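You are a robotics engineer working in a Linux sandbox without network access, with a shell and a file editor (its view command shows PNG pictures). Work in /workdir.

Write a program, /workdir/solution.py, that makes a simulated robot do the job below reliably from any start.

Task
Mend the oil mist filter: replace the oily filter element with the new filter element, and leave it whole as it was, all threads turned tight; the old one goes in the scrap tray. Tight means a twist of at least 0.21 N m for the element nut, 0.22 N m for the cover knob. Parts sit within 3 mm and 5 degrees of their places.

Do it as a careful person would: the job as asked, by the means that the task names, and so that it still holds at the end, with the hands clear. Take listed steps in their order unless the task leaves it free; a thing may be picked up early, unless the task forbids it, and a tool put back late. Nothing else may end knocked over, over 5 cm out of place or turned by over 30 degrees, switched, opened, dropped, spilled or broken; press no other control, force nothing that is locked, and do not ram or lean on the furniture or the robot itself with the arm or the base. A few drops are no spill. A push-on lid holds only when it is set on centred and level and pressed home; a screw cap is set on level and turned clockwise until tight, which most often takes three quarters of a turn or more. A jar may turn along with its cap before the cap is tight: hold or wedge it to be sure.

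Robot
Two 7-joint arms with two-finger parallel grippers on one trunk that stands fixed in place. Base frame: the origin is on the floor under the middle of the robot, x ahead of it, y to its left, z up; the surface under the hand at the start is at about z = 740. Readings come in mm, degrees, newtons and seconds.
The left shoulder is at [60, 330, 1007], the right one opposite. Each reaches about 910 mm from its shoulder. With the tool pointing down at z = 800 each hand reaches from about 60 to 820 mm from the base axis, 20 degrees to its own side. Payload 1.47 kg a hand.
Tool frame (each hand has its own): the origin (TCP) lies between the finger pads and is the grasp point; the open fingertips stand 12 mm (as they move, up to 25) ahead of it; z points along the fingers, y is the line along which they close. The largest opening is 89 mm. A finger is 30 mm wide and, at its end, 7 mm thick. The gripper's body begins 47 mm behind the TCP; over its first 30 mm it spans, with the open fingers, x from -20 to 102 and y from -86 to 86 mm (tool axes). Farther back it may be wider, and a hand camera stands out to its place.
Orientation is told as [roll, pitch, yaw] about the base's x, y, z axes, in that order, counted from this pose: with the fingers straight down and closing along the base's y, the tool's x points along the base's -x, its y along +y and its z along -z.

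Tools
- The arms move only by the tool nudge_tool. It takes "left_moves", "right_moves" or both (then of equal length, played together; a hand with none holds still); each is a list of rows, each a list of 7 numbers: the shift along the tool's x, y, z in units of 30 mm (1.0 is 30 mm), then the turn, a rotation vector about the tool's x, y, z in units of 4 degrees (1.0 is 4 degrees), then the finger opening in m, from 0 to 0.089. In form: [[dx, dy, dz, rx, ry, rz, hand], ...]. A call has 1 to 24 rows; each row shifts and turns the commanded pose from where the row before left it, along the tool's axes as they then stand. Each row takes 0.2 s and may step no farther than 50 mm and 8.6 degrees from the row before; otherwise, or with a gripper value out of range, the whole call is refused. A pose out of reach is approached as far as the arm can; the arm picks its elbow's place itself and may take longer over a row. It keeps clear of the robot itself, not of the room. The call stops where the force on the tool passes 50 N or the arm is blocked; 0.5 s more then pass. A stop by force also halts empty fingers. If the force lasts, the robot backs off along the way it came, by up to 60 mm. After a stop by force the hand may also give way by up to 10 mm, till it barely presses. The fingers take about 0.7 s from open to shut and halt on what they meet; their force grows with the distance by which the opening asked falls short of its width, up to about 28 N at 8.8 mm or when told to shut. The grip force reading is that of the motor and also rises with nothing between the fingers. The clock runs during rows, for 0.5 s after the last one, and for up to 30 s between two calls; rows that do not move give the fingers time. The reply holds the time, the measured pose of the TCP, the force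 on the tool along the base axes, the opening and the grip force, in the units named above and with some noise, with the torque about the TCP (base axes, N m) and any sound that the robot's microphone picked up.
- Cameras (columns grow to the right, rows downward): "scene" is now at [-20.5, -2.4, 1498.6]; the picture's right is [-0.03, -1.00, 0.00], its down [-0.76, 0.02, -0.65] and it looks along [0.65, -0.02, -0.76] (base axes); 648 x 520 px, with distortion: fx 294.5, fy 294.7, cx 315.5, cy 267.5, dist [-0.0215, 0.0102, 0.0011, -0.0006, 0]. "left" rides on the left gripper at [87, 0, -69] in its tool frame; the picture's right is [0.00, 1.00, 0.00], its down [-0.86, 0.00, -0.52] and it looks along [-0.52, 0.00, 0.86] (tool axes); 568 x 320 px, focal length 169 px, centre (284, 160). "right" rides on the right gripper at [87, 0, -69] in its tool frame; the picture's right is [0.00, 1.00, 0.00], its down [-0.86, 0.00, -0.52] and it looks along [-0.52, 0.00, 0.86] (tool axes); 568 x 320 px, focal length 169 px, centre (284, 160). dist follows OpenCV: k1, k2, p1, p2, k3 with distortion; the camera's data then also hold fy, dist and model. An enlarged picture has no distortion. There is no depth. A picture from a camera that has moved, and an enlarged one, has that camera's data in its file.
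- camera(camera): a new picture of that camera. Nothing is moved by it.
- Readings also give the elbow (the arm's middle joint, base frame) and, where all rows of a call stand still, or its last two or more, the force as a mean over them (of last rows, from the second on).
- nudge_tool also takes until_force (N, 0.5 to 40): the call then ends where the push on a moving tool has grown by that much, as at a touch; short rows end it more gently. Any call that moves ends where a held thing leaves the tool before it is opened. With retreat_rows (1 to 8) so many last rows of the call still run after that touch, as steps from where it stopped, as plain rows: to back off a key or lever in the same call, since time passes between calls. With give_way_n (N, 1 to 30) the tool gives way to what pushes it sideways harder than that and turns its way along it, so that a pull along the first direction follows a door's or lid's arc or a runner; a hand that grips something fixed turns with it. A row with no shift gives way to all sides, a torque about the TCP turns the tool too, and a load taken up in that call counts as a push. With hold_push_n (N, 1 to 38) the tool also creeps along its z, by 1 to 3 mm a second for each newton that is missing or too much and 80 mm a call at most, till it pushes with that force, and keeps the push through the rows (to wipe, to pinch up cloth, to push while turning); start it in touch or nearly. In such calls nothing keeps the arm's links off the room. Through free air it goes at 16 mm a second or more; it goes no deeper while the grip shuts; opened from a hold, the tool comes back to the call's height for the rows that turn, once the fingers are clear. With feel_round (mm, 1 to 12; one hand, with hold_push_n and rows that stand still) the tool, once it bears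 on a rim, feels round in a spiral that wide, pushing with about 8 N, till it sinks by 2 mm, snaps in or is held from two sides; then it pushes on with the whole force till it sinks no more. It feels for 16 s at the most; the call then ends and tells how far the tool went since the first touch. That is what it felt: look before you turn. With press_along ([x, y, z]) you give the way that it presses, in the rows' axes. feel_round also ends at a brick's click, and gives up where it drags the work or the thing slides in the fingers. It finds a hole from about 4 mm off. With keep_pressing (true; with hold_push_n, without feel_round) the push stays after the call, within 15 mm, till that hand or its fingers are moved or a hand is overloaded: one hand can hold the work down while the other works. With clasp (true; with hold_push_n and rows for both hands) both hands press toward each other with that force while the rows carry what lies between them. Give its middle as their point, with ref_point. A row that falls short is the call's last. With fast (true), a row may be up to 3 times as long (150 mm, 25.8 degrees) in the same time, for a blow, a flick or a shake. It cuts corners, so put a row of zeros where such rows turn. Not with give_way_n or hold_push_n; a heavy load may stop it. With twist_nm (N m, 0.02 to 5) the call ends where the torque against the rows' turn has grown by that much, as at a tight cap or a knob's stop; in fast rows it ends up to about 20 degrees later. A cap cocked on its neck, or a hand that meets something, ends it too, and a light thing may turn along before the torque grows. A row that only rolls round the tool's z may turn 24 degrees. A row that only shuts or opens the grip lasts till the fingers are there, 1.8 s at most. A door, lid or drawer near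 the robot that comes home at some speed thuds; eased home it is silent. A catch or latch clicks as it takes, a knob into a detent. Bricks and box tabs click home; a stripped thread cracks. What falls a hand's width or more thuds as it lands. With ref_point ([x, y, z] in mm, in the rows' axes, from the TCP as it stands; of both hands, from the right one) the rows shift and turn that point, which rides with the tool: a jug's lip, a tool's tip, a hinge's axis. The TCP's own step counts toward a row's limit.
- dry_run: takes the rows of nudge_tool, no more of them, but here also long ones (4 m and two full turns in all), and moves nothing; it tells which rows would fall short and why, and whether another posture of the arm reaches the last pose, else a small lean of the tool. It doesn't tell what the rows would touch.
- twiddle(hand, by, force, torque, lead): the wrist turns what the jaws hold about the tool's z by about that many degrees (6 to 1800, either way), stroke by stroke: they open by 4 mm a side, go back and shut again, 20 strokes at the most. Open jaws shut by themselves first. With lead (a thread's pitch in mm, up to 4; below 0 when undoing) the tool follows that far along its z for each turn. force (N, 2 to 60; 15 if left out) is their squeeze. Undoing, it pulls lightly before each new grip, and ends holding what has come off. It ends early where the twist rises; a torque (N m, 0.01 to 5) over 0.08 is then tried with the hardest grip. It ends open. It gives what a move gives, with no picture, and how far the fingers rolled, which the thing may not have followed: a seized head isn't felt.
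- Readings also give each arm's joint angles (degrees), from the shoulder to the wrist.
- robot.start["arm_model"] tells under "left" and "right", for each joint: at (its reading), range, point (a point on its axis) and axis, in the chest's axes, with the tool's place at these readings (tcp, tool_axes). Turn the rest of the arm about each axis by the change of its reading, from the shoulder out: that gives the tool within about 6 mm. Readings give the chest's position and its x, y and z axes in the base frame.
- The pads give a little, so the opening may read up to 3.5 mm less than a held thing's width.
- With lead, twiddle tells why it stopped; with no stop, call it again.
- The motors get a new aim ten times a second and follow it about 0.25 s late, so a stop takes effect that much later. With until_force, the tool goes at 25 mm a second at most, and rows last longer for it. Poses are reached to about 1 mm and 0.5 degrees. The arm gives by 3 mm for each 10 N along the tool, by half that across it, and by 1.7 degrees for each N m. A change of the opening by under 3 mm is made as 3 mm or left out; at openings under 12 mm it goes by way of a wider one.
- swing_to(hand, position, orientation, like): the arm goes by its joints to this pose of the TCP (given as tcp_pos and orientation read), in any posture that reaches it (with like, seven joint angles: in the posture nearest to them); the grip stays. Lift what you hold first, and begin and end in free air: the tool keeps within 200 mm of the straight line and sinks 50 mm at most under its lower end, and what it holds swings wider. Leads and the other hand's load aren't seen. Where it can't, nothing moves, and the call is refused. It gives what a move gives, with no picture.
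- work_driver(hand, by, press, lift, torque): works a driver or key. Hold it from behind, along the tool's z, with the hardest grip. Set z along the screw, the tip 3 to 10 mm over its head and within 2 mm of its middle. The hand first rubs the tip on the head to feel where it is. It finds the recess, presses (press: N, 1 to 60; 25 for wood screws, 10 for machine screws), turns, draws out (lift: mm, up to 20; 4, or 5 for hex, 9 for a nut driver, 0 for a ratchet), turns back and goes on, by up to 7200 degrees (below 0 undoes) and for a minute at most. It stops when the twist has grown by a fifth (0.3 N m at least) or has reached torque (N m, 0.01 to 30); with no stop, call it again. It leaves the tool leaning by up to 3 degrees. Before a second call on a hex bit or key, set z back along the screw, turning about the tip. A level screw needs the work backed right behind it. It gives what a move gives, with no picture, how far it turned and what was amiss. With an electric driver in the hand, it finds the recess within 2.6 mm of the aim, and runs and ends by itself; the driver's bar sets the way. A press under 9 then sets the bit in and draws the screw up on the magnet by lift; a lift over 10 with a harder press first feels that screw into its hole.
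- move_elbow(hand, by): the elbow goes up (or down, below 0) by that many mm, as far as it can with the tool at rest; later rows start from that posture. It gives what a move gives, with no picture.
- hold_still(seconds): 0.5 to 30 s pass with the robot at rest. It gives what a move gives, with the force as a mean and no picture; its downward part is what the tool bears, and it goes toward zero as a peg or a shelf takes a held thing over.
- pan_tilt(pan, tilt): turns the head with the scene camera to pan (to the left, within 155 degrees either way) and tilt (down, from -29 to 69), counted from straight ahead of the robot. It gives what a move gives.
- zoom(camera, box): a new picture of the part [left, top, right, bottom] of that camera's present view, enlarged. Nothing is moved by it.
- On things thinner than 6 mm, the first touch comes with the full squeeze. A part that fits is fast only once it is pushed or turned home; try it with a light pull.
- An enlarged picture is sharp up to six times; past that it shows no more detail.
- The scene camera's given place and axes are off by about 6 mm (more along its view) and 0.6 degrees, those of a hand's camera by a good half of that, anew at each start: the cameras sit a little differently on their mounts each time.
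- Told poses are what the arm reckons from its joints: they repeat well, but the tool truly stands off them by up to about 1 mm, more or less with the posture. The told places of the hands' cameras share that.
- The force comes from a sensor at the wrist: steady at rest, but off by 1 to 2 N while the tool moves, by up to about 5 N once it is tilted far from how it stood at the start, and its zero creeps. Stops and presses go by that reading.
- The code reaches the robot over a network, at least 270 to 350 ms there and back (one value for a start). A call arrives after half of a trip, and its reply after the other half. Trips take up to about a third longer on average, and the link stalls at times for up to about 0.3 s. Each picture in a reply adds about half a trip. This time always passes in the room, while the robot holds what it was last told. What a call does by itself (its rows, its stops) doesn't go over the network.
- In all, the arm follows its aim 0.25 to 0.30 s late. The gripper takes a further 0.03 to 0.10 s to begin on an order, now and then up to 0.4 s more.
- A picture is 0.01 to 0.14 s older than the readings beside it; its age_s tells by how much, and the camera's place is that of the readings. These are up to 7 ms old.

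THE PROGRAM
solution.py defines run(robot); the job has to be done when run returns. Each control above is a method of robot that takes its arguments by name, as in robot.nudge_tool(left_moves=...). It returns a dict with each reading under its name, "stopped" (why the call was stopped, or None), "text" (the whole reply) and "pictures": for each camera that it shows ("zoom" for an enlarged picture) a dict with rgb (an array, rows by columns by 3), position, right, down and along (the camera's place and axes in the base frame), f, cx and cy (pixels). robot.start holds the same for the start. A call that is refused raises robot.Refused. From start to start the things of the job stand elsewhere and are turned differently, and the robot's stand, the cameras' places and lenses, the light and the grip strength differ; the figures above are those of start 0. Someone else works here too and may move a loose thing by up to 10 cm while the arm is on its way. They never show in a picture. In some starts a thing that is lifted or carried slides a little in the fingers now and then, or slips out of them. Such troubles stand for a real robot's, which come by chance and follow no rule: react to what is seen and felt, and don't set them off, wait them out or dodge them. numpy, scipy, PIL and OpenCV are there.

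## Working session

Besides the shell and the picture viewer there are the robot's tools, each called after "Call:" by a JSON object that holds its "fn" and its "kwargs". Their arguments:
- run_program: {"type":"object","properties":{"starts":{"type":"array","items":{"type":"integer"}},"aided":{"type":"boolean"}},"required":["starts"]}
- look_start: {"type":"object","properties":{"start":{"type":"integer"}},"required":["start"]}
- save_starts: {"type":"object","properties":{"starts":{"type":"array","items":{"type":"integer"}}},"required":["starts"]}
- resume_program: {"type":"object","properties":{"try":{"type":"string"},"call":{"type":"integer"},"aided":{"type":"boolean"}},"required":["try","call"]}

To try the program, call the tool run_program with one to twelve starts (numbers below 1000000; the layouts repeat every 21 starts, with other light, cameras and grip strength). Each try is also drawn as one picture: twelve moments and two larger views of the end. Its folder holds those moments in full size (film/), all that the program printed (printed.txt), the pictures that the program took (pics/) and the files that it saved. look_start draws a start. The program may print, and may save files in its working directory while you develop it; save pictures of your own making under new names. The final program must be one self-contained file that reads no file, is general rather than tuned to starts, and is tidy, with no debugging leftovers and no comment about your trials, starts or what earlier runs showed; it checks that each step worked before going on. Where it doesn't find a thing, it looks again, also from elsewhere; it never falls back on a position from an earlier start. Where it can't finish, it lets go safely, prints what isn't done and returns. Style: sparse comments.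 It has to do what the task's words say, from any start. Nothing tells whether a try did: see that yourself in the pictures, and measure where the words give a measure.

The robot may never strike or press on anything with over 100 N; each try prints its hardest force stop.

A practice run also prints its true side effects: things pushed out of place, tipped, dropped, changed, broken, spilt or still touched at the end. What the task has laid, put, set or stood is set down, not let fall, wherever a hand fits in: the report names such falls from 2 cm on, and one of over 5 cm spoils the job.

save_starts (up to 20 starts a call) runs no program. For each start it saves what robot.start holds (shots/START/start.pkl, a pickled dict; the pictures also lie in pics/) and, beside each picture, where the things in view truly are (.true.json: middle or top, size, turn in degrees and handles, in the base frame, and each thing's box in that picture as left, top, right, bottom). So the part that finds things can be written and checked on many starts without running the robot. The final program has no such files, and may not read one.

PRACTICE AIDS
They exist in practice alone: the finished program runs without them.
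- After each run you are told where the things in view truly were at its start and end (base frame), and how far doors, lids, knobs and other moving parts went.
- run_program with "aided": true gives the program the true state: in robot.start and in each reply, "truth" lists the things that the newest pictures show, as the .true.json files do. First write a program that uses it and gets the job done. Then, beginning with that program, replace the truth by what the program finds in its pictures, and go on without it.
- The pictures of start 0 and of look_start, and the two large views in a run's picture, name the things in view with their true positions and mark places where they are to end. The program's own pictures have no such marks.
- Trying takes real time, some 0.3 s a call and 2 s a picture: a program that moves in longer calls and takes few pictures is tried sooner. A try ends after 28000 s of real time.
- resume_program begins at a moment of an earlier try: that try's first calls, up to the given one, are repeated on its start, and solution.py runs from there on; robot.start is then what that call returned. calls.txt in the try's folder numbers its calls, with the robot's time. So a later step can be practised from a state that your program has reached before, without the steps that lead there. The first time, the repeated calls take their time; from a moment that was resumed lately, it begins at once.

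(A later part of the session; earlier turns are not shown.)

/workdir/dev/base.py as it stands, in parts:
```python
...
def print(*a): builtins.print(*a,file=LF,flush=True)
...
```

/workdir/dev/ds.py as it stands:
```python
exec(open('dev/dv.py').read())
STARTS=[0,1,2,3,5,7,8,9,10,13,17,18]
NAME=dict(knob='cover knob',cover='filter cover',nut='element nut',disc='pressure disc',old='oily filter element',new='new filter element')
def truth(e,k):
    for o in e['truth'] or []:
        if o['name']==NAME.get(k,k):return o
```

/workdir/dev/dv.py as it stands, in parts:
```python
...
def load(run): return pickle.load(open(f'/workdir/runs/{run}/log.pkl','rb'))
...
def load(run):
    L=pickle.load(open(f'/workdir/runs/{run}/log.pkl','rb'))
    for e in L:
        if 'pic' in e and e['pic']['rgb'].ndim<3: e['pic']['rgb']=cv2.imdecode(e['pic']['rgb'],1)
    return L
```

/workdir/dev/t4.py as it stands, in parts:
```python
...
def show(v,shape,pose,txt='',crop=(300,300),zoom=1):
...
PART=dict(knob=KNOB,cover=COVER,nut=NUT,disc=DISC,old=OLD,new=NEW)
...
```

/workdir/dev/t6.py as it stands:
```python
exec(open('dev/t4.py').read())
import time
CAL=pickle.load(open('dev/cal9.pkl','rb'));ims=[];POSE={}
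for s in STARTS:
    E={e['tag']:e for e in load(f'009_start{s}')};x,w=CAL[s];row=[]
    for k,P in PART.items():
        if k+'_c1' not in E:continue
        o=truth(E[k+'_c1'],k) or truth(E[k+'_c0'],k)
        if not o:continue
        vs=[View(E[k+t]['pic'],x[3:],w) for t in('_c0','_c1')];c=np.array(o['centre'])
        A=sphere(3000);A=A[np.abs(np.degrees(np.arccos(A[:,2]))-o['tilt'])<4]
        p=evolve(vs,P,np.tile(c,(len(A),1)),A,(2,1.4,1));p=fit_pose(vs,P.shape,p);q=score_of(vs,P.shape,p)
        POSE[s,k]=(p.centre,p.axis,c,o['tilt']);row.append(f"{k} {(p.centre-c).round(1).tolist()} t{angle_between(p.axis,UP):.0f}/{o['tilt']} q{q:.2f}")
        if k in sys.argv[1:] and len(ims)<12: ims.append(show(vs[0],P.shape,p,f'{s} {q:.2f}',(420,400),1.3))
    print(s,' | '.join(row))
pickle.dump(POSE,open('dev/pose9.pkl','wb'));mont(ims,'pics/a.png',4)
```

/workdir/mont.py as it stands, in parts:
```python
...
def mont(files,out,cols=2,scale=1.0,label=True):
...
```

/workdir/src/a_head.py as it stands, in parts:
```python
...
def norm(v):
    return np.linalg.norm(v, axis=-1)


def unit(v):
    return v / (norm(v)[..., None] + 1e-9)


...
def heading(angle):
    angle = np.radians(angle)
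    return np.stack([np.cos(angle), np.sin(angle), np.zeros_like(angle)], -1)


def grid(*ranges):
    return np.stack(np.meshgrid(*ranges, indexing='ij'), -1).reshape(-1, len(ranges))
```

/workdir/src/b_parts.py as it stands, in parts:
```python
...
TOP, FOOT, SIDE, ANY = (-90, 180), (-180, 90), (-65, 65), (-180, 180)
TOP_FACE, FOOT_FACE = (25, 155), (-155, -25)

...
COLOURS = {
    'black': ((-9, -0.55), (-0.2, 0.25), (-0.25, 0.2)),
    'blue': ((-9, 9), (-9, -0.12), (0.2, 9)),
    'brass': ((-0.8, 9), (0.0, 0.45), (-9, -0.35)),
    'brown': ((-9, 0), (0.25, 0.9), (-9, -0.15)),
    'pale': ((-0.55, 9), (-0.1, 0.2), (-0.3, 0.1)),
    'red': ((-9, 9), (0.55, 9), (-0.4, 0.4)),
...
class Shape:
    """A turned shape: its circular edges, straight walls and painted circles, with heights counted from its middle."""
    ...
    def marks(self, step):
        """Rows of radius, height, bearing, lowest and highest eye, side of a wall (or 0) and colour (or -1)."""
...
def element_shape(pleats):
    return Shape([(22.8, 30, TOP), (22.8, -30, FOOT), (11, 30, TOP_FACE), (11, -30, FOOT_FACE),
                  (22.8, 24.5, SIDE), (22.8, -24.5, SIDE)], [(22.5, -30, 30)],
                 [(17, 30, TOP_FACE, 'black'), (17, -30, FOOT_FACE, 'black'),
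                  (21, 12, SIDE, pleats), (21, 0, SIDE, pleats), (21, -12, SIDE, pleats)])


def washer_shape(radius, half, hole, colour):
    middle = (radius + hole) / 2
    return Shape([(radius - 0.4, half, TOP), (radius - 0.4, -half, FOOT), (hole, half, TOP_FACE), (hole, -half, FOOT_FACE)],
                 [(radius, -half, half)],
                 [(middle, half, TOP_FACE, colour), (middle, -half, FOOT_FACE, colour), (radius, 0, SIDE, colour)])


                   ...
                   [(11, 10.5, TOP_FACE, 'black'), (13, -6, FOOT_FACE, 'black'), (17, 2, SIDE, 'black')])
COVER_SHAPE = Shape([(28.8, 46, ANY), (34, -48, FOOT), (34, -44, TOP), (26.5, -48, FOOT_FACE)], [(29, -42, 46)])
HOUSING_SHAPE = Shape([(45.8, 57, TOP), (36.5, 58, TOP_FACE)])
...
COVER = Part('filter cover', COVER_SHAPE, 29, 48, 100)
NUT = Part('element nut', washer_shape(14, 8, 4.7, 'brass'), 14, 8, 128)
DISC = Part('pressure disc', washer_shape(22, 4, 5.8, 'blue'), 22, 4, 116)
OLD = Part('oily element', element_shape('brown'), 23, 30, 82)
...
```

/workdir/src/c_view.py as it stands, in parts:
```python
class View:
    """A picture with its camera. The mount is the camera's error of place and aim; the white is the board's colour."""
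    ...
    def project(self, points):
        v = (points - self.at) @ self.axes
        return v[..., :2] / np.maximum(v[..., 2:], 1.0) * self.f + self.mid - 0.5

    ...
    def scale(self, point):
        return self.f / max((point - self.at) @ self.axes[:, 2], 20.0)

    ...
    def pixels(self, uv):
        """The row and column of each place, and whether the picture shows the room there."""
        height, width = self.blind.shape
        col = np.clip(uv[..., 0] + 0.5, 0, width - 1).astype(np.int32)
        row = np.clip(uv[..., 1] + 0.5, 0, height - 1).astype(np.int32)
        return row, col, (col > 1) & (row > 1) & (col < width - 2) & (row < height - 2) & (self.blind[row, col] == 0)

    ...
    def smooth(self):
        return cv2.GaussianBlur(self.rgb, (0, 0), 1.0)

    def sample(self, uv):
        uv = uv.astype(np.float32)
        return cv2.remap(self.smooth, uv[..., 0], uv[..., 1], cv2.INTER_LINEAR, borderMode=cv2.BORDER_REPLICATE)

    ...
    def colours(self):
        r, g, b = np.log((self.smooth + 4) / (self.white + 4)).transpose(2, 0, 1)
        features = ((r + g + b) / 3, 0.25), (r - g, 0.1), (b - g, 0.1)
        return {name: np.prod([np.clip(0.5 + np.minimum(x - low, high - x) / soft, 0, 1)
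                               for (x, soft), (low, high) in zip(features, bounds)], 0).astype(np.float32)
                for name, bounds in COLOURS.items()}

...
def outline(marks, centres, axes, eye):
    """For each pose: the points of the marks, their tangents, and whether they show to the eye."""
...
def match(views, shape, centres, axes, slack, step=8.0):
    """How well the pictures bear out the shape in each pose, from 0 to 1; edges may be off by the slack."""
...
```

View /workdir/pics/a.png

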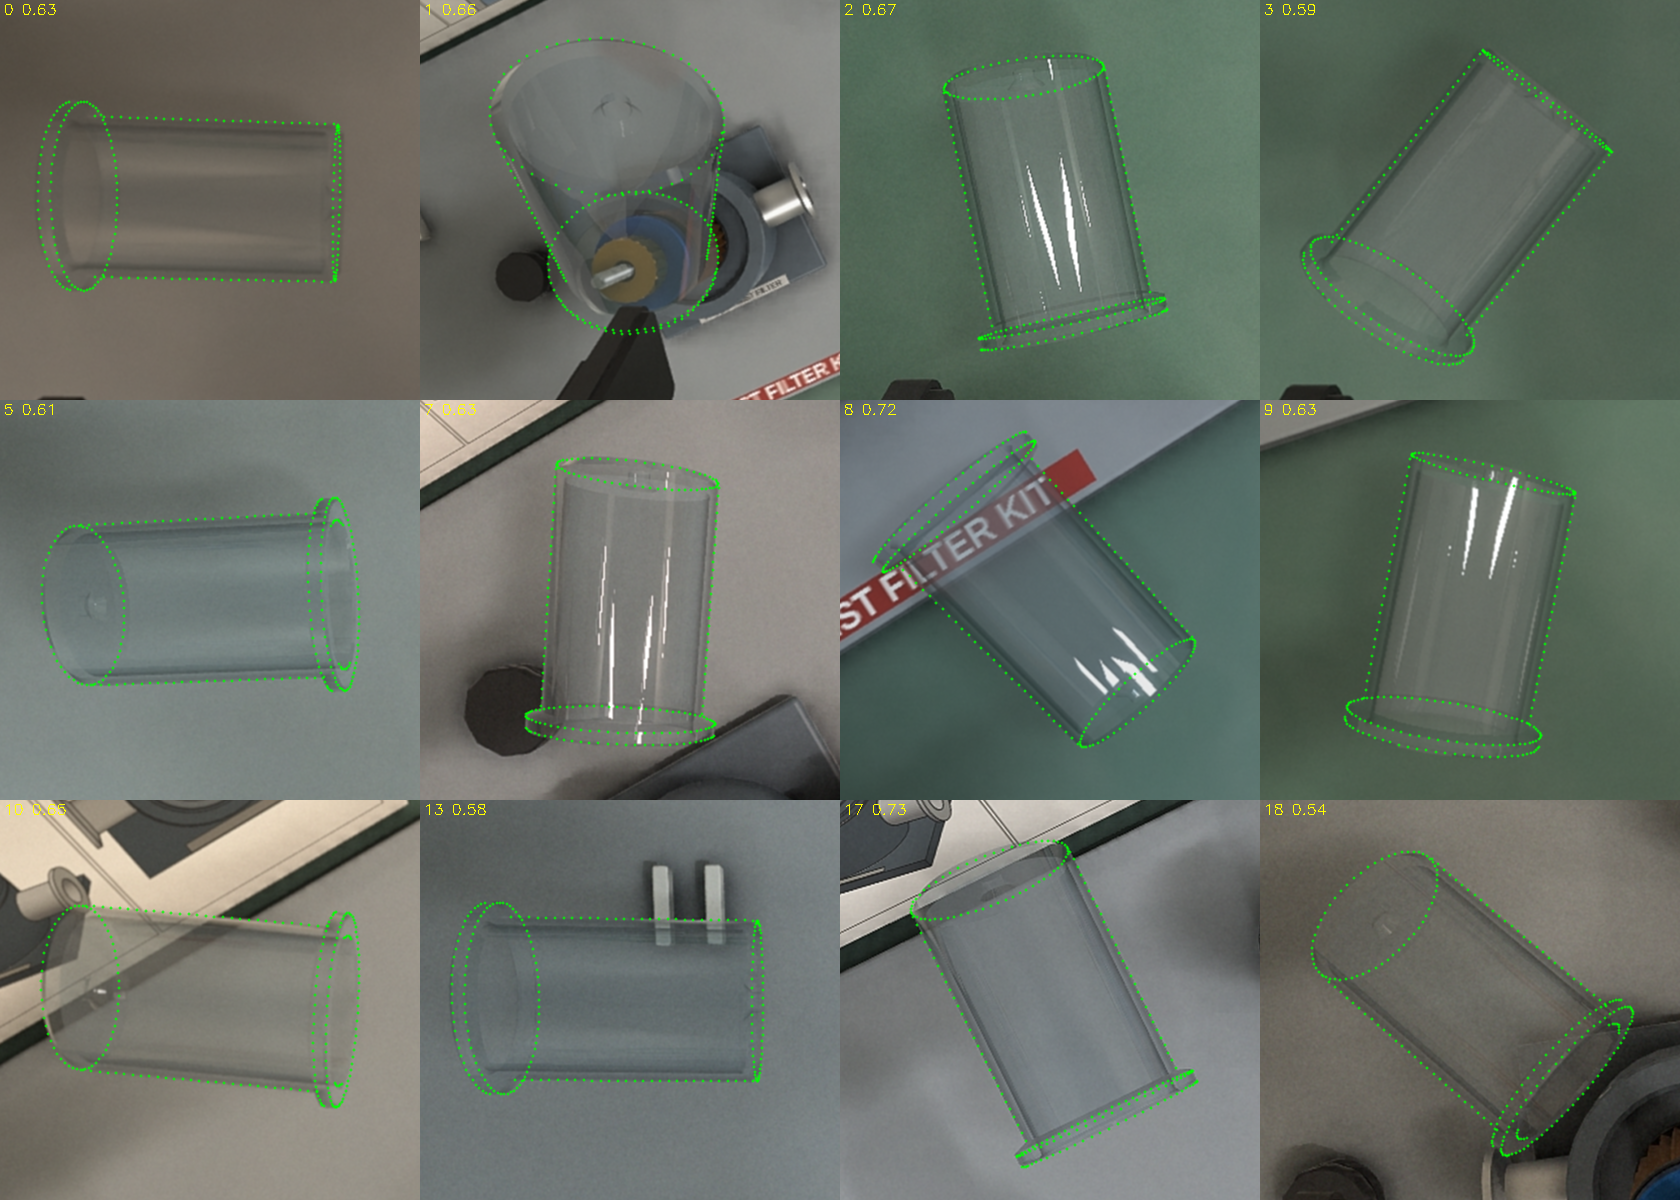

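```bash
cd /workdir && cat > dev/t7.py <<'E'
exec(open('dev/t4.py').read())
CAL=pickle.load(open('dev/cal9.pkl','rb'));POSE=pickle.load(open('dev/pose9.pkl','rb'));ims=[]
for s,k,t in [(2,'knob','_c0'),(5,'knob','_z'),(13,'knob','_c0'),(13,'knob','_c1'),(8,'knob','_z'),(9,'nut','_c0'),(13,'nut','_c1'),(5,'nut','_c0'),(8,'nut','_c0'),(2,'nut','_c1')]:
    E={e['tag']:e for e in load(f'009_start{s}')};x,w=CAL[s];v=View(E[k+t]['pic'],x[3:],w);p=POSE[s,k]
    v.rgb=np.clip(v.rgb*1.5,0,255);ims.append(show(v,PART[k].shape,p,f'{s}',(320,320),2.6))
mont(ims,'pics/a.png',5)
# colour statistics
for k,P in PART.items():
    for ring in P.shape.paint:
        F=[]
        for s in STARTS:
            if (s,k) not in POSE or POSE[s,k][2][2]>800:continue
            E=CACHE.setdefault(s,None) if 0 else None
E
python3 dev/t7.py
cat > dev/t8.py <<'E'
exec(open('dev/t4.py').read())
CAL=pickle.load(open('dev/cal9.pkl','rb'));POSE=pickle.load(open('dev/pose9.pkl','rb'));F={}
def add(v,k,p,tag):
    for ring in PART[k].shape.paint:
        m=Shape([],[],[ring]).marks(2.);pt,_,sh=outline(m,p[0][None],p[1][None],v.at);r,c,ok=v.pixels(v.project(pt[0][sh[0]]))
        x=np.log((v.smooth[r[ok],c[ok]]+4)/(v.white+4));F.setdefault((k,ring[3],'side' if ring[2]==SIDE else 'face',tag),[]).append(np.c_[x.mean(1),x[:,0]-x[:,1],x[:,2]-x[:,1],v.colours[ring[3]][r[ok],c[ok]]])
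for s in STARTS:
    E={e['tag']:e for e in load(f'009_start{s}')};x,w=CAL[s]
    for k in PART:
        if (s,k) in POSE and POSE[s,k][2][2]<800:
            for t in('_c0','_c1'): add(View(E[k+t]['pic'],x[3:],w),k,POSE[s,k],'')
    for t in('cal1','cal2','cal3'): add(View(E[t]['pic'],x[3:],w),'knob',(x[:3]+158.5*UP,UP),'cal')
    if s not in(1,10):
        add(View(E['nut_above']['pic'],x[3:],w),'nut',(x[:3]+128*UP,UP),'cal');add(View(E['disc_above']['pic'],x[3:],w),'disc',(x[:3]+116*UP,UP),'cal')
for k in sorted(F):
    a=np.vstack(F[k]);print(k,*[np.percentile(a[:,i],[5,50,95]) for i in range(3)],a[:,3].mean().round(2))
E
python3 dev/t8.py
```

```text
('disc', 'blue', 'face', '') [-1.14 -0.64 -0.08] [-1.02 -0.91 -0.85] [0.53 0.55 0.59] 1.0
('disc', 'blue', 'face', 'cal') [-0.65 -0.27 -0.04] [-0.92 -0.85 -0.5 ] [0.46 0.55 0.58] 0.95
('disc', 'blue', 'side', '') [-1.6  -1.03 -0.69] [-1.08 -0.89 -0.38] [0.4  0.53 0.66] 1.0Traceback (most recent call last):
  File "/workdir/dev/t8.py", line 16, in <module>
    a=np.vstack(F[k]);print(k,*[np.percentile(a[:,i],[5,50,95]) for i in range(3)],a[:,3].mean().round(2))
                                ~~~~~~~~~~~~~^^^^^^^^^^^^^^^^^^
    return _quantile_unchecked(
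        a, q, axis, out, overwrite_input, method, keepdims, weights)
    return _ureduce(a,
                    func=_quantile_ureduce_func,
    ...<5 lines>...
                    overwrite_input=overwrite_input,
                    method=method)
    r = func(a, **kwargs)
    result = _quantile(arr,
                       quantiles=q,
    ...<2 lines>...
                       out=out,
                       weights=wgt)
    slices_having_nans = np.isnan(arr[-1, ...])
                                  ~~~^^^^^^^^^
IndexError: index -1 is out of bounds for axis 0 with size 0
```

View /workdir/pics/a.png

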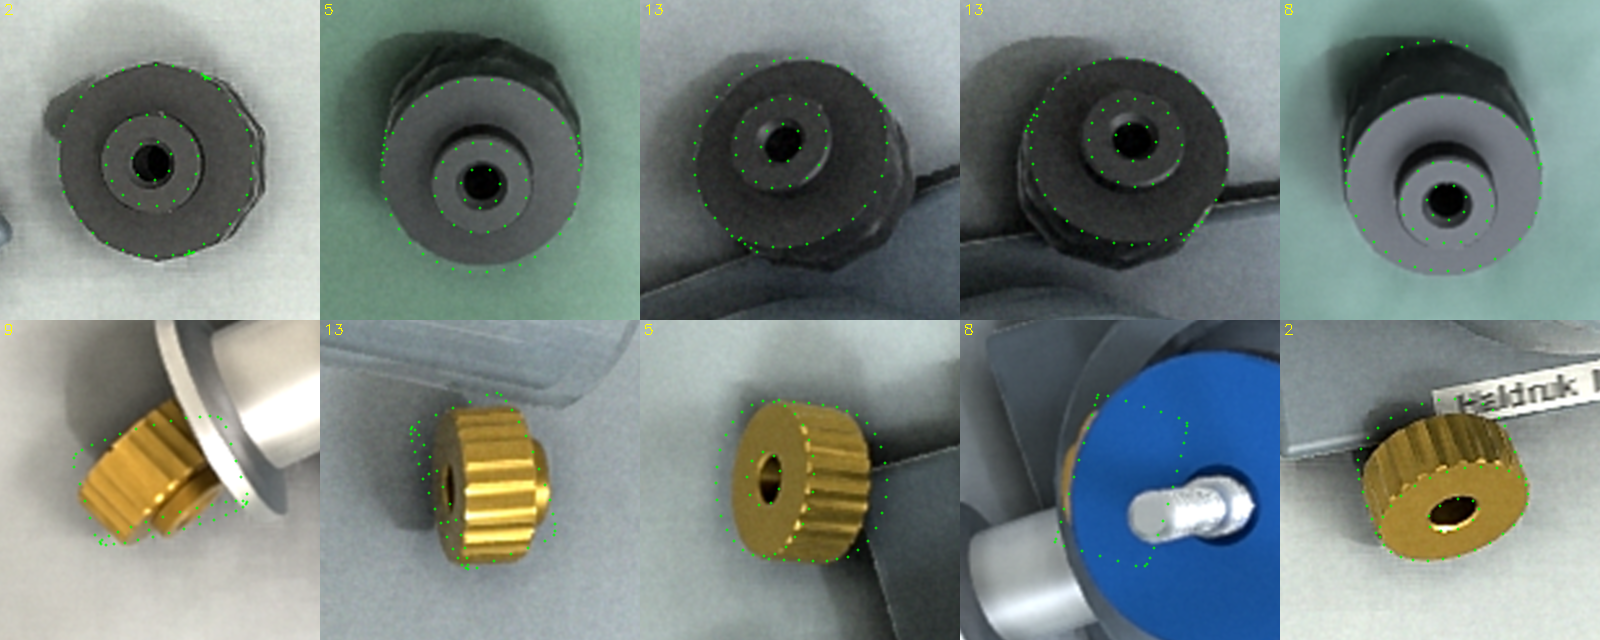

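```bash
cd /workdir && python3 - <<'E'
p='src/b_parts.py';s=open(p).read()
a=s.index('def washer_shape');b=s.index('COVER_SHAPE =')
s=s[:a]+'''KNOB_SHAPE = Shape([(16.5, 10.5, (-60, 65)), (16.5, 10.5, (120, 180)), (17.6, 8.5, (85, 120)), (16.8, -6.5, FOOT),
                    (8.3, -10.5, BOSS), (3.6, -10.5, FOOT_FACE)], [(17.6, -6, 9)],
                   [(11, 10.5, TOP_FACE, 'black'), (13, -6.5, FOOT_FACE, 'black'), (17, 2, SIDE, 'black')])
NUT_SHAPE = Shape([(13.6, 8, TOP), (4.7, 8, TOP_FACE), (13.6, -4, FOOT), (8, -8, BOSS), (4.7, -8, FOOT_FACE)],
                  [(13.9, -4, 8)], [(9, 8, TOP_FACE, 'brass'), (11, -4, FOOT_FACE, 'brass'), (13.5, 2, SIDE, 'brass')])
DISC_SHAPE = Shape([(21.6, 4, TOP), (5.8, 4, TOP_FACE), (21.6, -4, FOOT), (5.8, -4, FOOT_FACE)], [(22, -4, 4)],
                   [(14, 4, TOP_FACE, 'blue'), (14, -4, FOOT_FACE, 'blue'), (22, 0, SIDE, 'blue')])
'''+s[b:]
s=s.replace("washer_shape(14, 8, 4.7, 'brass')","NUT_SHAPE").replace("washer_shape(22, 4, 5.8, 'blue')","DISC_SHAPE").replace("TOP_FACE, FOOT_FACE = (25, 155), (-155, -25)","TOP_FACE, FOOT_FACE, BOSS = (25, 155), (-155, -25), (-180, 22)")
open(p,'w').write(s)
E
sed -i 's/    a=np.vstack(F\[k\]);print/    a=np.vstack(F[k])\n    if len(a):print/' dev/t8.py
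python3 dev/t6.py nut | cut -c1-140; python3 dev/t8.py
cat > dev/t9.py <<'E'
exec(open('dev/t4.py').read())
CAL=pickle.load(open('dev/cal9.pkl','rb'));POSE=pickle.load(open('dev/pose9.pkl','rb'))
D={k:[] for k in PART};ims=[]
for s in STARTS:
    E={e['tag']:e for e in load(f'009_start{s}')};x,w=CAL[s]
    for k in PART:
        if (s,k) in POSE and POSE[s,k][2][2]<800:
            for t in('_c0','_c1','_z'): D[k].append((View(E[k+t]['pic'],x[3:],w),Pose(*POSE[s,k][:2])))
            if (s,k) in[(2,'disc'),(18,'disc'),(5,'disc'),(2,'old'),(7,'old'),(18,'nut')]: ims.append(show(D[k][-2][0],Shape([(1,0,ANY)]),POSE[s,k],f'{s} {k} {POSE[s,k][3]}',(280,280),1.7))
    for t in('cal1','cal2','cal3'): D['knob'].append((View(E[t]['pic'],x[3:],w),Pose(x[:3]+158.5*UP,UP)))
mont(ims,'pics/a.png',6)
for k,P in PART.items():
    print(k)
    for ring in P.shape.rings+[('w',w) for w in P.shape.walls]:
        best=[]
        for dr in np.arange(-1.5,1.6,.25):
            for dh in ([0] if ring[0]=='w' else np.arange(-2.5,2.6,.5)): best.append((dr,dh))
        tot=np.zeros(len(best));n=0
        for v,p in D[k]:
            sh=Shape([],[ring[1]]) if ring[0]=='w' else Shape([ring])
            m=sh.marks(2.);pt,tn,ok=[a[0] for a in outline(m,p.centre[None],p.axis[None],v.at)]
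            if ok.sum()<4:continue
            pt,tn=pt[ok],tn[ok];rad=pt-p.centre;rad=unit(rad-np.outer(rad@p.axis,p.axis));nr=unit((v.project(pt+.2*tn)-v.project(pt))[:,::-1]*[1,-1])
            uv=v.project(pt[None]+np.array(best)[:,0,None,None]*rad+np.array(best)[:,1,None,None]*p.axis)
            g=norm(v.sample(uv+nr*.7)-v.sample(uv-nr*.7));tot+=(g/(g+6)).sum(1);n+=len(pt)
        print('   ',ring,np.array(best[tot.argmax()]),(tot.max()/max(n,1)).round(2),(tot[len(best)//2]/max(n,1)).round(2),n)
E
python3 dev/t9.py
```

```text
0 knob [-0.3, -0.1, -0.5] t178/180 q0.83 | cover [-0.5, -0.5, -3.9] t94/93 q0.63 | nut [0.0, -0.5, -0.6] t1/0 q0.98 | disc [-0.8, 0.2, -1.7]
1 knob [-1.1, 0.2, 0.0] t4/0 q0.95 | cover [0.2, 0.6, -0.4] t41/41 q0.66 | nut [-0.9, 0.3, -0.8] t3/0 q0.86 | disc [-0.4, 1.6, -6.6] t10/0 q
2 knob [-0.1, -0.7, -0.6] t177/180 q0.65 | cover [-0.4, 0.1, -3.0] t96/93 q0.67 | nut [0.7, -0.3, -2.5] t42/48 q0.71 | disc [0.4, -0.8, -3.9
3 knob [0.5, 0.9, 0.4] t5/0 q0.91 | cover [-0.0, 0.6, -3.8] t93/93 q0.59 | nut [0.3, 0.5, -0.4] t3/0 q0.97 | disc [0.5, 0.4, -1.9] t3/0 q0.9
5 knob [-0.5, -0.1, 0.4] t175/180 q0.62 | cover [0.5, -0.0, -1.8] t94/93 q0.61 | nut [0.2, 0.3, -1.3] t44/47 q0.66 | disc [0.3, -0.4, -1.1] 
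7 knob [0.1, -1.6, 0.2] t8/0 q0.96 | cover [1.2, -1.1, -1.0] t93/93 q0.63 | disc [0.4, -0.0, -2.4] t5/0 q0.98 | old [-0.4, -0.3, -1.3] t0/0 
8 knob [-0.3, -1.4, -3.1] t177/180 q0.79 | cover [-0.0, -1.9, -1.7] t102/100 q0.72 | nut [0.1, -0.2, 4.7] t109/90 q0.42 | disc [-0.4, -1.0, 
9 knob [0.7, 1.2, -1.0] t177/180 q0.73 | cover [0.9, 0.6, -1.5] t93/93 q0.63 | nut [-0.7, 2.7, -3.1] t91/90 q0.53 | disc [0.1, 0.4, -1.8] t4
10 knob [0.0, 2.3, 0.5] t177/180 q0.81 | cover [0.5, 2.7, -0.6] t92/93 q0.65 | nut [0.7, 1.9, -1.1] t2/0 q0.81 | disc [0.5, 2.5, -2.2] t6/0 
13 knob [-0.3, -0.5, -1.6] t162/156 q0.85 | cover [-0.3, -0.8, -2.7] t92/93 q0.58 | nut [-0.2, -0.3, -1.7] t89/90 q0.64 | disc [-0.2, -0.0, 
17 knob [-1.1, 0.8, 1.8] t176/180 q0.80 | cover [0.2, 1.0, -0.1] t92/93 q0.73 | nut [-0.7, 1.5, 0.7] t4/0 q0.93 | disc [-1.6, 1.3, 1.0] t157
18 knob [-0.2, -1.4, 0.4] t6/0 q0.91 | cover [0.8, -1.2, 0.2] t100/100 q0.54 | nut [0.1, -1.0, 0.1] t180/180 q0.91 | disc [1.1, -1.0, 0.2] t
('disc', 'blue', 'face', '') [-1.15 -0.64 -0.09] [-1.02 -0.91 -0.85] [0.53 0.55 0.59] 1.0
('disc', 'blue', 'face', 'cal') [-0.65 -0.27 -0.04] [-0.92 -0.85 -0.5 ] [0.47 0.55 0.58] 0.95
('disc', 'blue', 'side', '') [-1.6  -1.03 -0.69] [-1.08 -0.89 -0.38] [0.4  0.53 0.66] 1.0
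('knob', 'black', 'face', '') [-1.33 -0.91 -0.52] [-0.05  0.01  0.03] [-0.03  0.    0.02] 0.92
('knob', 'black', 'face', 'cal') [-1.12 -0.76 -0.48] [-0.05  0.    0.03] [-0.03 -0.    0.02] 0.86
('knob', 'black', 'side', 'cal') [-1.79 -1.26 -0.99] [-0.08 -0.01  0.03] [-0.04 -0.01  0.02] 1.0
('new', 'black', 'face', '') [-1.29 -0.84 -0.56] [-0.03 -0.01  0.03] [-0.04 -0.01  0.02] 0.92
('new', 'pale', 'side', '') [-0.21  0.22  0.41] [-0.05  0.02  0.04] [-0.09 -0.04 -0.02] 0.99
('nut', 'brass', 'face', '') [-0.82 -0.46 -0.03] [0.11 0.23 0.25] [-0.94 -0.85 -0.32] 0.89
('nut', 'brass', 'face', 'cal') [-0.59 -0.01  0.34] [-0.01  0.2   0.25] [-0.86 -0.78 -0.03] 0.85
('nut', 'brass', 'side', '') [-1.21 -0.66 -0.05] [0.05 0.21 0.25] [-1.01 -0.79 -0.14] 0.57
('nut', 'brass', 'side', 'cal') [-1.13 -1.1  -0.82] [-0.16 -0.06  0.02] [-0.36 -0.25 -0.1 ] 0.0
('old', 'black', 'face', '') [-1.14 -0.85 -0.54] [-0.08  0.01  0.03] [-0.05 -0.01  0.01] 0.9
('old', 'brown', 'side', '') [-1.13 -0.79 -0.31] [0.28 0.38 0.46] [-1.01 -0.6  -0.33] 0.97
knob
    (16.5, 10.5, (-60, 65)) [0.5 1. ] 0.62 0.61 382
    (16.5, 10.5, (120, 180)) [0. 0.] 0.84 0.84 559
    (17.6, 8.5, (85, 120)) [0. 0.] 0.78 0.78 1031
    (16.8, -6.5, (-180, 90)) [0.75 1.5 ] 0.68 0.6 2312
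    (8.3, -10.5, (-180, 22)) [0.25 0.5 ] 0.57 0.53 624
    (3.6, -10.5, (-155, -25)) [0.  0.5] 0.77 0.76 264
    ('w', (17.6, -6, 9)) [0. 0.] 0.74 0.74 1152
cover
    (28.8, 46, (-180, 180)) [ 0.5 -1.5] 0.38 0.36 2970
    (34, -48, (-180, 90)) [-0.25  0.  ] 0.48 0.48 2434
    (34, -44, (-90, 180)) [0. 0.] 0.41 0.41 2650
    (26.5, -48, (-155, -25)) [ 0.5 -0.5] 0.46 0.43 473
    ('w', (29, -42, 46)) [0. 0.] 0.58 0.58 2904
nut
    (13.6, 8, (-90, 180)) [-0.25  0.  ] 0.72 0.72 850
    (4.7, 8, (25, 155)) [-0.5 -0.5] 0.85 0.8 216
    (13.6, -4, (-180, 90)) [-0.25  0.  ] 0.71 0.71 626
    (8, -8, (-180, 22)) [-0.75  0.5 ] 0.68 0.62 191
    (4.7, -8, (-155, -25)) [-0.25  1.5 ] 0.82 0.77 56
    ('w', (13.9, -4, 8)) [-0.25  0.  ] 0.74 0.73 288
disc
    (21.6, 4, (-90, 180)) [0. 0.] 0.8 0.8 1665
    (5.8, 4, (25, 155)) [-1.25 -2.  ] 0.8 0.74 378
    (21.6, -4, (-180, 90)) [0.  0.5] 0.78 0.78 1199
    (5.8, -4, (-155, -25)) [-1.25  2.  ] 0.78 0.72 162
    ('w', (22, -4, 4)) [-0.25  0.  ] 0.81 0.8 240
old
    (22.8, 30, (-90, 180)) [0. 0.] 0.7 0.7 1452
    (22.8, -30, (-180, 90)) [-0.25  0.  ] 0.65 0.65 1524
    (11, 30, (25, 155)) [-1.25  0.  ] 0.66 0.51 178
    (11, -30, (-155, -25)) [-0.75  0.  ] 0.63 0.53 160
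    (22.8, 24.5, (-65, 65)) [-1.25  1.5 ] 0.68 0.51 758
    (22.8, -24.5, (-65, 65)) [-1.25 -1.5 ] 0.68 0.49 762
    ('w', (22.5, -30, 30)) [0. 0.] 0.75 0.75 1800
new
    (22.8, 30, (-90, 180)) [ 0.25 -0.5 ] 0.69 0.68 1714
    (22.8, -30, (-180, 90)) [-0.25  0.  ] 0.61 0.61 1536
    (11, 30, (25, 155)) [-1.25 -1.  ] 0.65 0.49 292
    (11, -30, (-155, -25)) [-1.5 -1. ] 0.47 0.27 94
    (22.8, 24.5, (-65, 65)) [-1.5  1.5] 0.82 0.64 844
    (22.8, -24.5, (-65, 65)) [-1.5 -1.5] 0.81 0.62 854
    ('w', (22.5, -30, 30)) [0. 0.] 0.83 0.83 1980
```

View /workdir/pics/a.png

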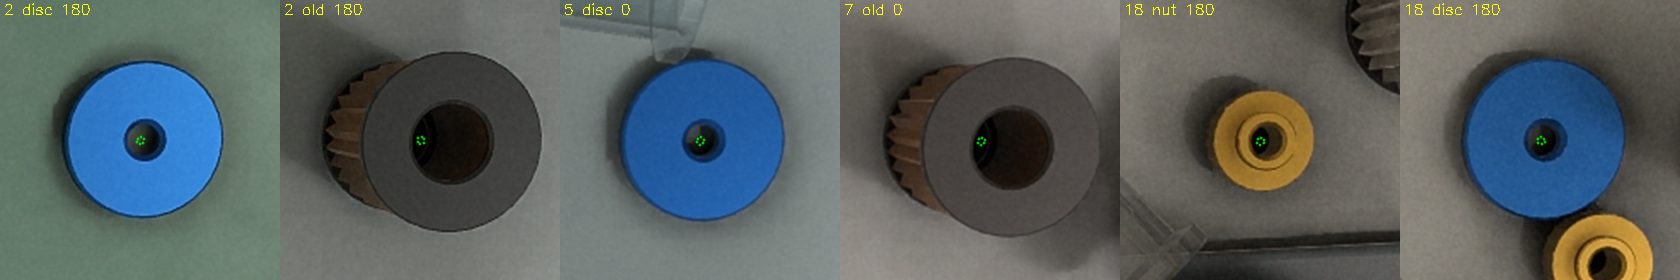

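```bash
cd /workdir && python3 - <<'E'
p='src/b_parts.py';s=open(p).read()
s=s.replace("""(11, 30, TOP_FACE), (11, -30, FOOT_FACE),
                  (22.8, 24.5, SIDE), (22.8, -24.5, SIDE)]""","""(10.3, 30, TOP_FACE), (10.3, -30, FOOT_FACE),
                  (21.5, 26, SIDE), (21.5, -26, SIDE)]""")
s=s.replace("(16.8, -6.5, FOOT)","(17.1, -6, FOOT)").replace("(13.6, 8, TOP), (4.7, 8, TOP_FACE), (13.6, -4, FOOT), (8, -8, BOSS), (4.7, -8, FOOT_FACE)","(13.5, 8, TOP), (4.5, 8, TOP_FACE), (13.5, -4, FOOT), (7.5, -8, BOSS), (4.5, -8, FOOT_FACE)").replace("(13.9, -4, 8)","(13.8, -4, 8)")
s=s.replace("(5.8, 4, TOP_FACE)","(5.5, 4, TOP_FACE)").replace("(5.8, -4, FOOT_FACE)","(5.5, -4, FOOT_FACE)").replace("(28.8, 46, ANY)","(29, 45.5, ANY)").replace("(26.5, -48","(27, -48")
s=s.replace("((-9, -0.55), (-0.2, 0.25), (-0.25, 0.2))","((-9, -0.42), (-0.15, 0.13), (-0.13, 0.11))").replace("((-0.8, 9), (0.0, 0.45), (-9, -0.35))","((-9, 9), (-0.08, 0.32), (-9, -0.22))").replace("((-9, 0), (0.25, 0.9), (-9, -0.15))","((-9, 0), (0.25, 0.7), (-9, -0.22))").replace("((-0.55, 9), (-0.1, 0.2), (-0.3, 0.1))","((-0.5, 9), (-0.12, 0.13), (-0.2, 0.08))")
open(p,'w').write(s)
E
cat > dev/t10.py <<'E'
exec(open('dev/t4.py').read())
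import time
CAL=pickle.load(open('dev/cal9.pkl','rb'))
def stitched(E,tag):
    a=E[tag]['pic'];big=np.zeros((640,1136,3),np.float32)
    for i in(0,1):
        for j in(0,1):
            t=E[f'{tag}_t{i}{j}']['pic']['rgb'];big[320*j:320*j+320,568*i:568*i+568]=t*(a['rgb'][160*j:160*j+160,284*i:284*i+284].mean()/t.mean())
    return dict(a,rgb=big,f=2*a['f'],cx=2*a['cx'],cy=2*a['cy'])
def proposals(v,part,H,n=6):
    step=5. if part.size>30 else 3.
    P=grid(np.arange(H[0]-400,H[0]+230,step),np.arange(H[1]-450,H[1]+500,step),[750.])
    P[(np.abs(P[:,0]-H[0]-30)>165)|(np.abs(P[:,1]-H[1])>390),2]=740
    P=P[norm(P[:,:2]-H)>25]
    poses=[(part.half,UP),(part.half,-UP)]+[(part.radius+2*(part is COVER),heading(a)) for a in np.arange(0,180,12 if part.size>30 else 20)]
    tint=None
    if part.shape.paint:
        tint=cv2.dilate(sum(v.colours[c] for c in {p[3] for p in part.shape.paint}),np.ones((7,7)))
    C=[];A=[];S=[]
    for h,a in poses:
        c=P+h*UP;r,k,ok=v.pixels(v.project(c))
        c=c[ok if tint is None else ok&(tint[r,k]>.5)]
        if len(c): C.append(c);A.append(np.tile(a,(len(c),1)));S.append(match([v],part.shape,c,A[-1],step*.6,part.size/4))
    C,A,S=map(np.concatenate,(C,A,S));out=[]
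    for _ in range(n):
        b=S.argmax();out.append((C[b],A[b],S[b]));S[norm(C-C[b])<part.size+10]=0
    return out
if __name__=='__main__':
  for s in STARTS[int(sys.argv[2])::2]:
    E={e['tag']:e for e in load(f'009_start{s}')};x,w=CAL[s];row=[]
    for k,P in PART.items():
        if k+'_z' not in E:continue
        o=truth(E[k+'_z'],k)
        if not o or (s in(1,10) and k in('nut','disc','old')):continue
        t=time.time();v=View(stitched(E,k+'_over') if sys.argv[1]=='s' else E[k+'_over']['pic'],x[3:],w);pr=proposals(v,P,x[:2]);c=np.array(o['centre'])
        hit=[i for i,p in enumerate(pr) if norm(v.project(p[0])-v.project(c))/v.scale(c)<P.size*.7]
        row.append(f"{k} #{hit[0] if hit else 'X'} {pr[hit[0]][2] if hit else 0:.2f}/{max(p[2] for i,p in enumerate(pr) if i not in hit):.2f} {time.time()-t:.0f}s")
    print(s,' | '.join(row),flush=True)
E
export OMP_NUM_THREADS=1 OPENBLAS_NUM_THREADS=1; for m in n s; do (python3 dev/t10.py $m 0 > /tmp/o0 & python3 dev/t10.py $m 1 > /tmp/o1; wait); echo $m; cat /tmp/o0 /tmp/o1; done
```

```text
n
0 knob #0 0.97/0.87 2s | cover #X 0.00/0.81 3s | nut #0 0.95/0.47 0s | disc #0 0.96/0.55 0s | old #0 0.89/0.57 1s | new #0 0.89/0.62 3s
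2 knob #1 0.83/0.89 2s | cover #X 0.00/0.81 3s | nut #0 0.94/0.21 0s | disc #0 0.94/0.34 0s | old #0 0.93/0.73 1s | new #1 0.93/0.93 4s
5 knob #0 0.95/0.90 3s | cover #X 0.00/0.81 4s | nut #0 0.88/0.28 0s | disc #0 0.97/0.32 0s | old #1 0.87/0.91 1s
8 knob #X 0.00/0.91 2s | cover #X 0.00/0.78 4s | nut #0 0.91/0.22 0s | disc #0 0.93/0.34 0s | old #0 0.95/0.60 1s | new #0 0.95/0.66 4s
10 knob #0 0.95/0.83 3s | cover #X 0.00/0.80 4s | new #0 0.91/0.59 4s
17 knob #0 0.97/0.84 2s | cover #4 0.65/0.76 4s | nut #0 0.95/0.30 0s | disc #0 0.95/0.52 0s | old #0 0.85/0.59 1s | new #0 0.94/0.65 4s
1 knob #0 0.97/0.86 2s | cover #X 0.00/0.82 3s | new #0 0.94/0.58 3s
3 knob #0 0.93/0.86 2s | cover #X 0.00/0.82 3s | nut #0 0.95/0.41 0s | disc #0 0.95/0.51 0s | old #0 0.86/0.59 1s | new #0 0.93/0.58 3s
7 knob #0 0.95/0.85 2s | cover #X 0.00/0.77 3s | disc #0 0.96/0.43 0s | old #0 0.93/0.49 1s | new #1 0.93/0.93 3s
9 knob #1 0.83/0.88 2s | cover #X 0.00/0.79 4s | nut #0 0.67/0.00 0s | disc #0 0.97/0.43 0s | old #1 0.86/0.88 1s | new #0 0.91/0.71 4s
13 knob #0 0.90/0.87 2s | cover #X 0.00/0.81 4s | nut #0 0.86/0.14 0s | disc #0 0.96/0.29 0s | old #0 0.83/0.56 1s | new #0 0.90/0.56 4s
18 knob #0 0.96/0.77 3s | cover #X 0.00/0.80 4s | nut #0 0.82/0.33 0s | disc #0 0.92/0.46 0s | old #1 0.77/0.89 1s | new #0 0.88/0.53 3s
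s
0 knob #0 0.94/0.78 2s | cover #X 0.00/0.86 4s | nut #0 0.98/0.25 0s | disc #0 0.97/0.48 0s | old #0 0.95/0.62 1s | new #0 0.97/0.73 4s
2 knob #0 0.95/0.78 2s | cover #X 0.00/0.81 4s | nut #0 0.89/0.28 0s | disc #0 0.97/0.32 0s | old #0 0.96/0.76 1s | new #1 0.96/0.98 4s
5 knob #0 0.91/0.82 3s | cover #X 0.00/0.82 4s | nut #0 0.82/0.20 0s | disc #0 0.97/0.25 0s | old #1 0.92/0.94 2s
8 knob #X 0.00/0.87 3s | cover #3 0.72/0.83 5s | nut #0 0.84/0.22 0s | disc #0 0.86/0.21 0s | old #0 0.98/0.63 2s | new #0 0.99/0.73 4s
10 knob #0 0.98/0.80 3s | cover #4 0.67/0.90 4s | new #0 0.97/0.77 4s
17 knob #0 0.99/0.77 2s | cover #1 0.81/0.85 4s | nut #0 0.96/0.16 0s | disc #0 0.94/0.41 0s | old #0 0.87/0.63 1s | new #0 0.98/0.73 4s
1 knob #0 0.98/0.83 3s | cover #1 0.75/0.83 5s | new #0 0.99/0.72 4s
3 knob #0 0.95/0.83 2s | cover #X 0.00/0.84 4s | nut #0 0.97/0.23 0s | disc #0 0.96/0.37 0s | old #0 0.92/0.61 2s | new #0 0.98/0.72 4s
7 knob #0 0.96/0.80 2s | cover #X 0.00/0.84 4s | disc #0 0.97/0.28 0s | old #0 0.96/0.51 1s | new #1 0.95/0.98 5s
9 knob #0 0.92/0.83 3s | cover #X 0.00/0.86 4s | nut #0 0.61/0.22 0s | disc #0 0.97/0.33 0s | old #1 0.89/0.95 2s | new #0 0.98/0.83 4s
13 knob #0 0.84/0.79 2s | cover #X 0.00/0.83 4s | nut #0 0.90/0.17 0s | disc #0 0.97/0.24 0s | old #0 0.88/0.61 1s | new #0 0.96/0.69 4s
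18 knob #0 0.97/0.86 2s | cover #X 0.00/0.82 4s | nut #0 0.94/0.30 0s | disc #0 0.93/0.41 0s | old #1 0.87/0.94 1s | new #0 0.96/0.66 4s
```

```bash
cd /workdir && cat > src/e_hand.py <<'E'
def tips(opening):
    """How far the fingertips stand ahead of the TCP."""
    return np.sqrt(55 ** 2 - (opening / 2 - 9.035) ** 2) - 30.04


def finger_boxes(opening):
    """The corners of the pads and links in the tool frame."""
    end, inner = tips(opening), opening / 2
    boxes = [grid((-15, 15), (inner, inner + 7), (end - 55, end)),
             grid((-15, 15), (inner, inner + 13), (end - 55, end - 18)),
             np.vstack([grid((-17, 17), (inner + 5, inner + 30), (end - 60, end - 40)), grid((-17, 17), (15, 62), (-80,))])]
    return boxes + [box * [1, -1, 1] for box in boxes]


E
python3 - <<'E'
exec(open('dev/t4.py').read());exec(open('src/e_hand.py').read())
CAL=pickle.load(open('dev/cal9.pkl','rb'));ims=[]
for s,t in[(0,'first'),(7,'first'),(0,'cover_aim'),(7,'nut_aim'),(0,'knob_aimheld'),(0,'old_aim')]:
    E={e['tag']:e for e in load(f'009_start{s}')};x,w=CAL[s];e=E[t];v=View(e['pic'],x[3:],w)
    im=np.ascontiguousarray(np.clip(v.rgb[...,::-1]*1.6,0,255)).astype(np.uint8)
    for b in finger_boxes(e['open']): cv2.polylines(im,[cv2.convexHull(v.project(e['p']+b@e['R'].T).astype(np.int32))],True,(0,255,0))
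    ims.append(im)
mont(ims,'pics/a.png',3)
E
```

```text
(no output)
```

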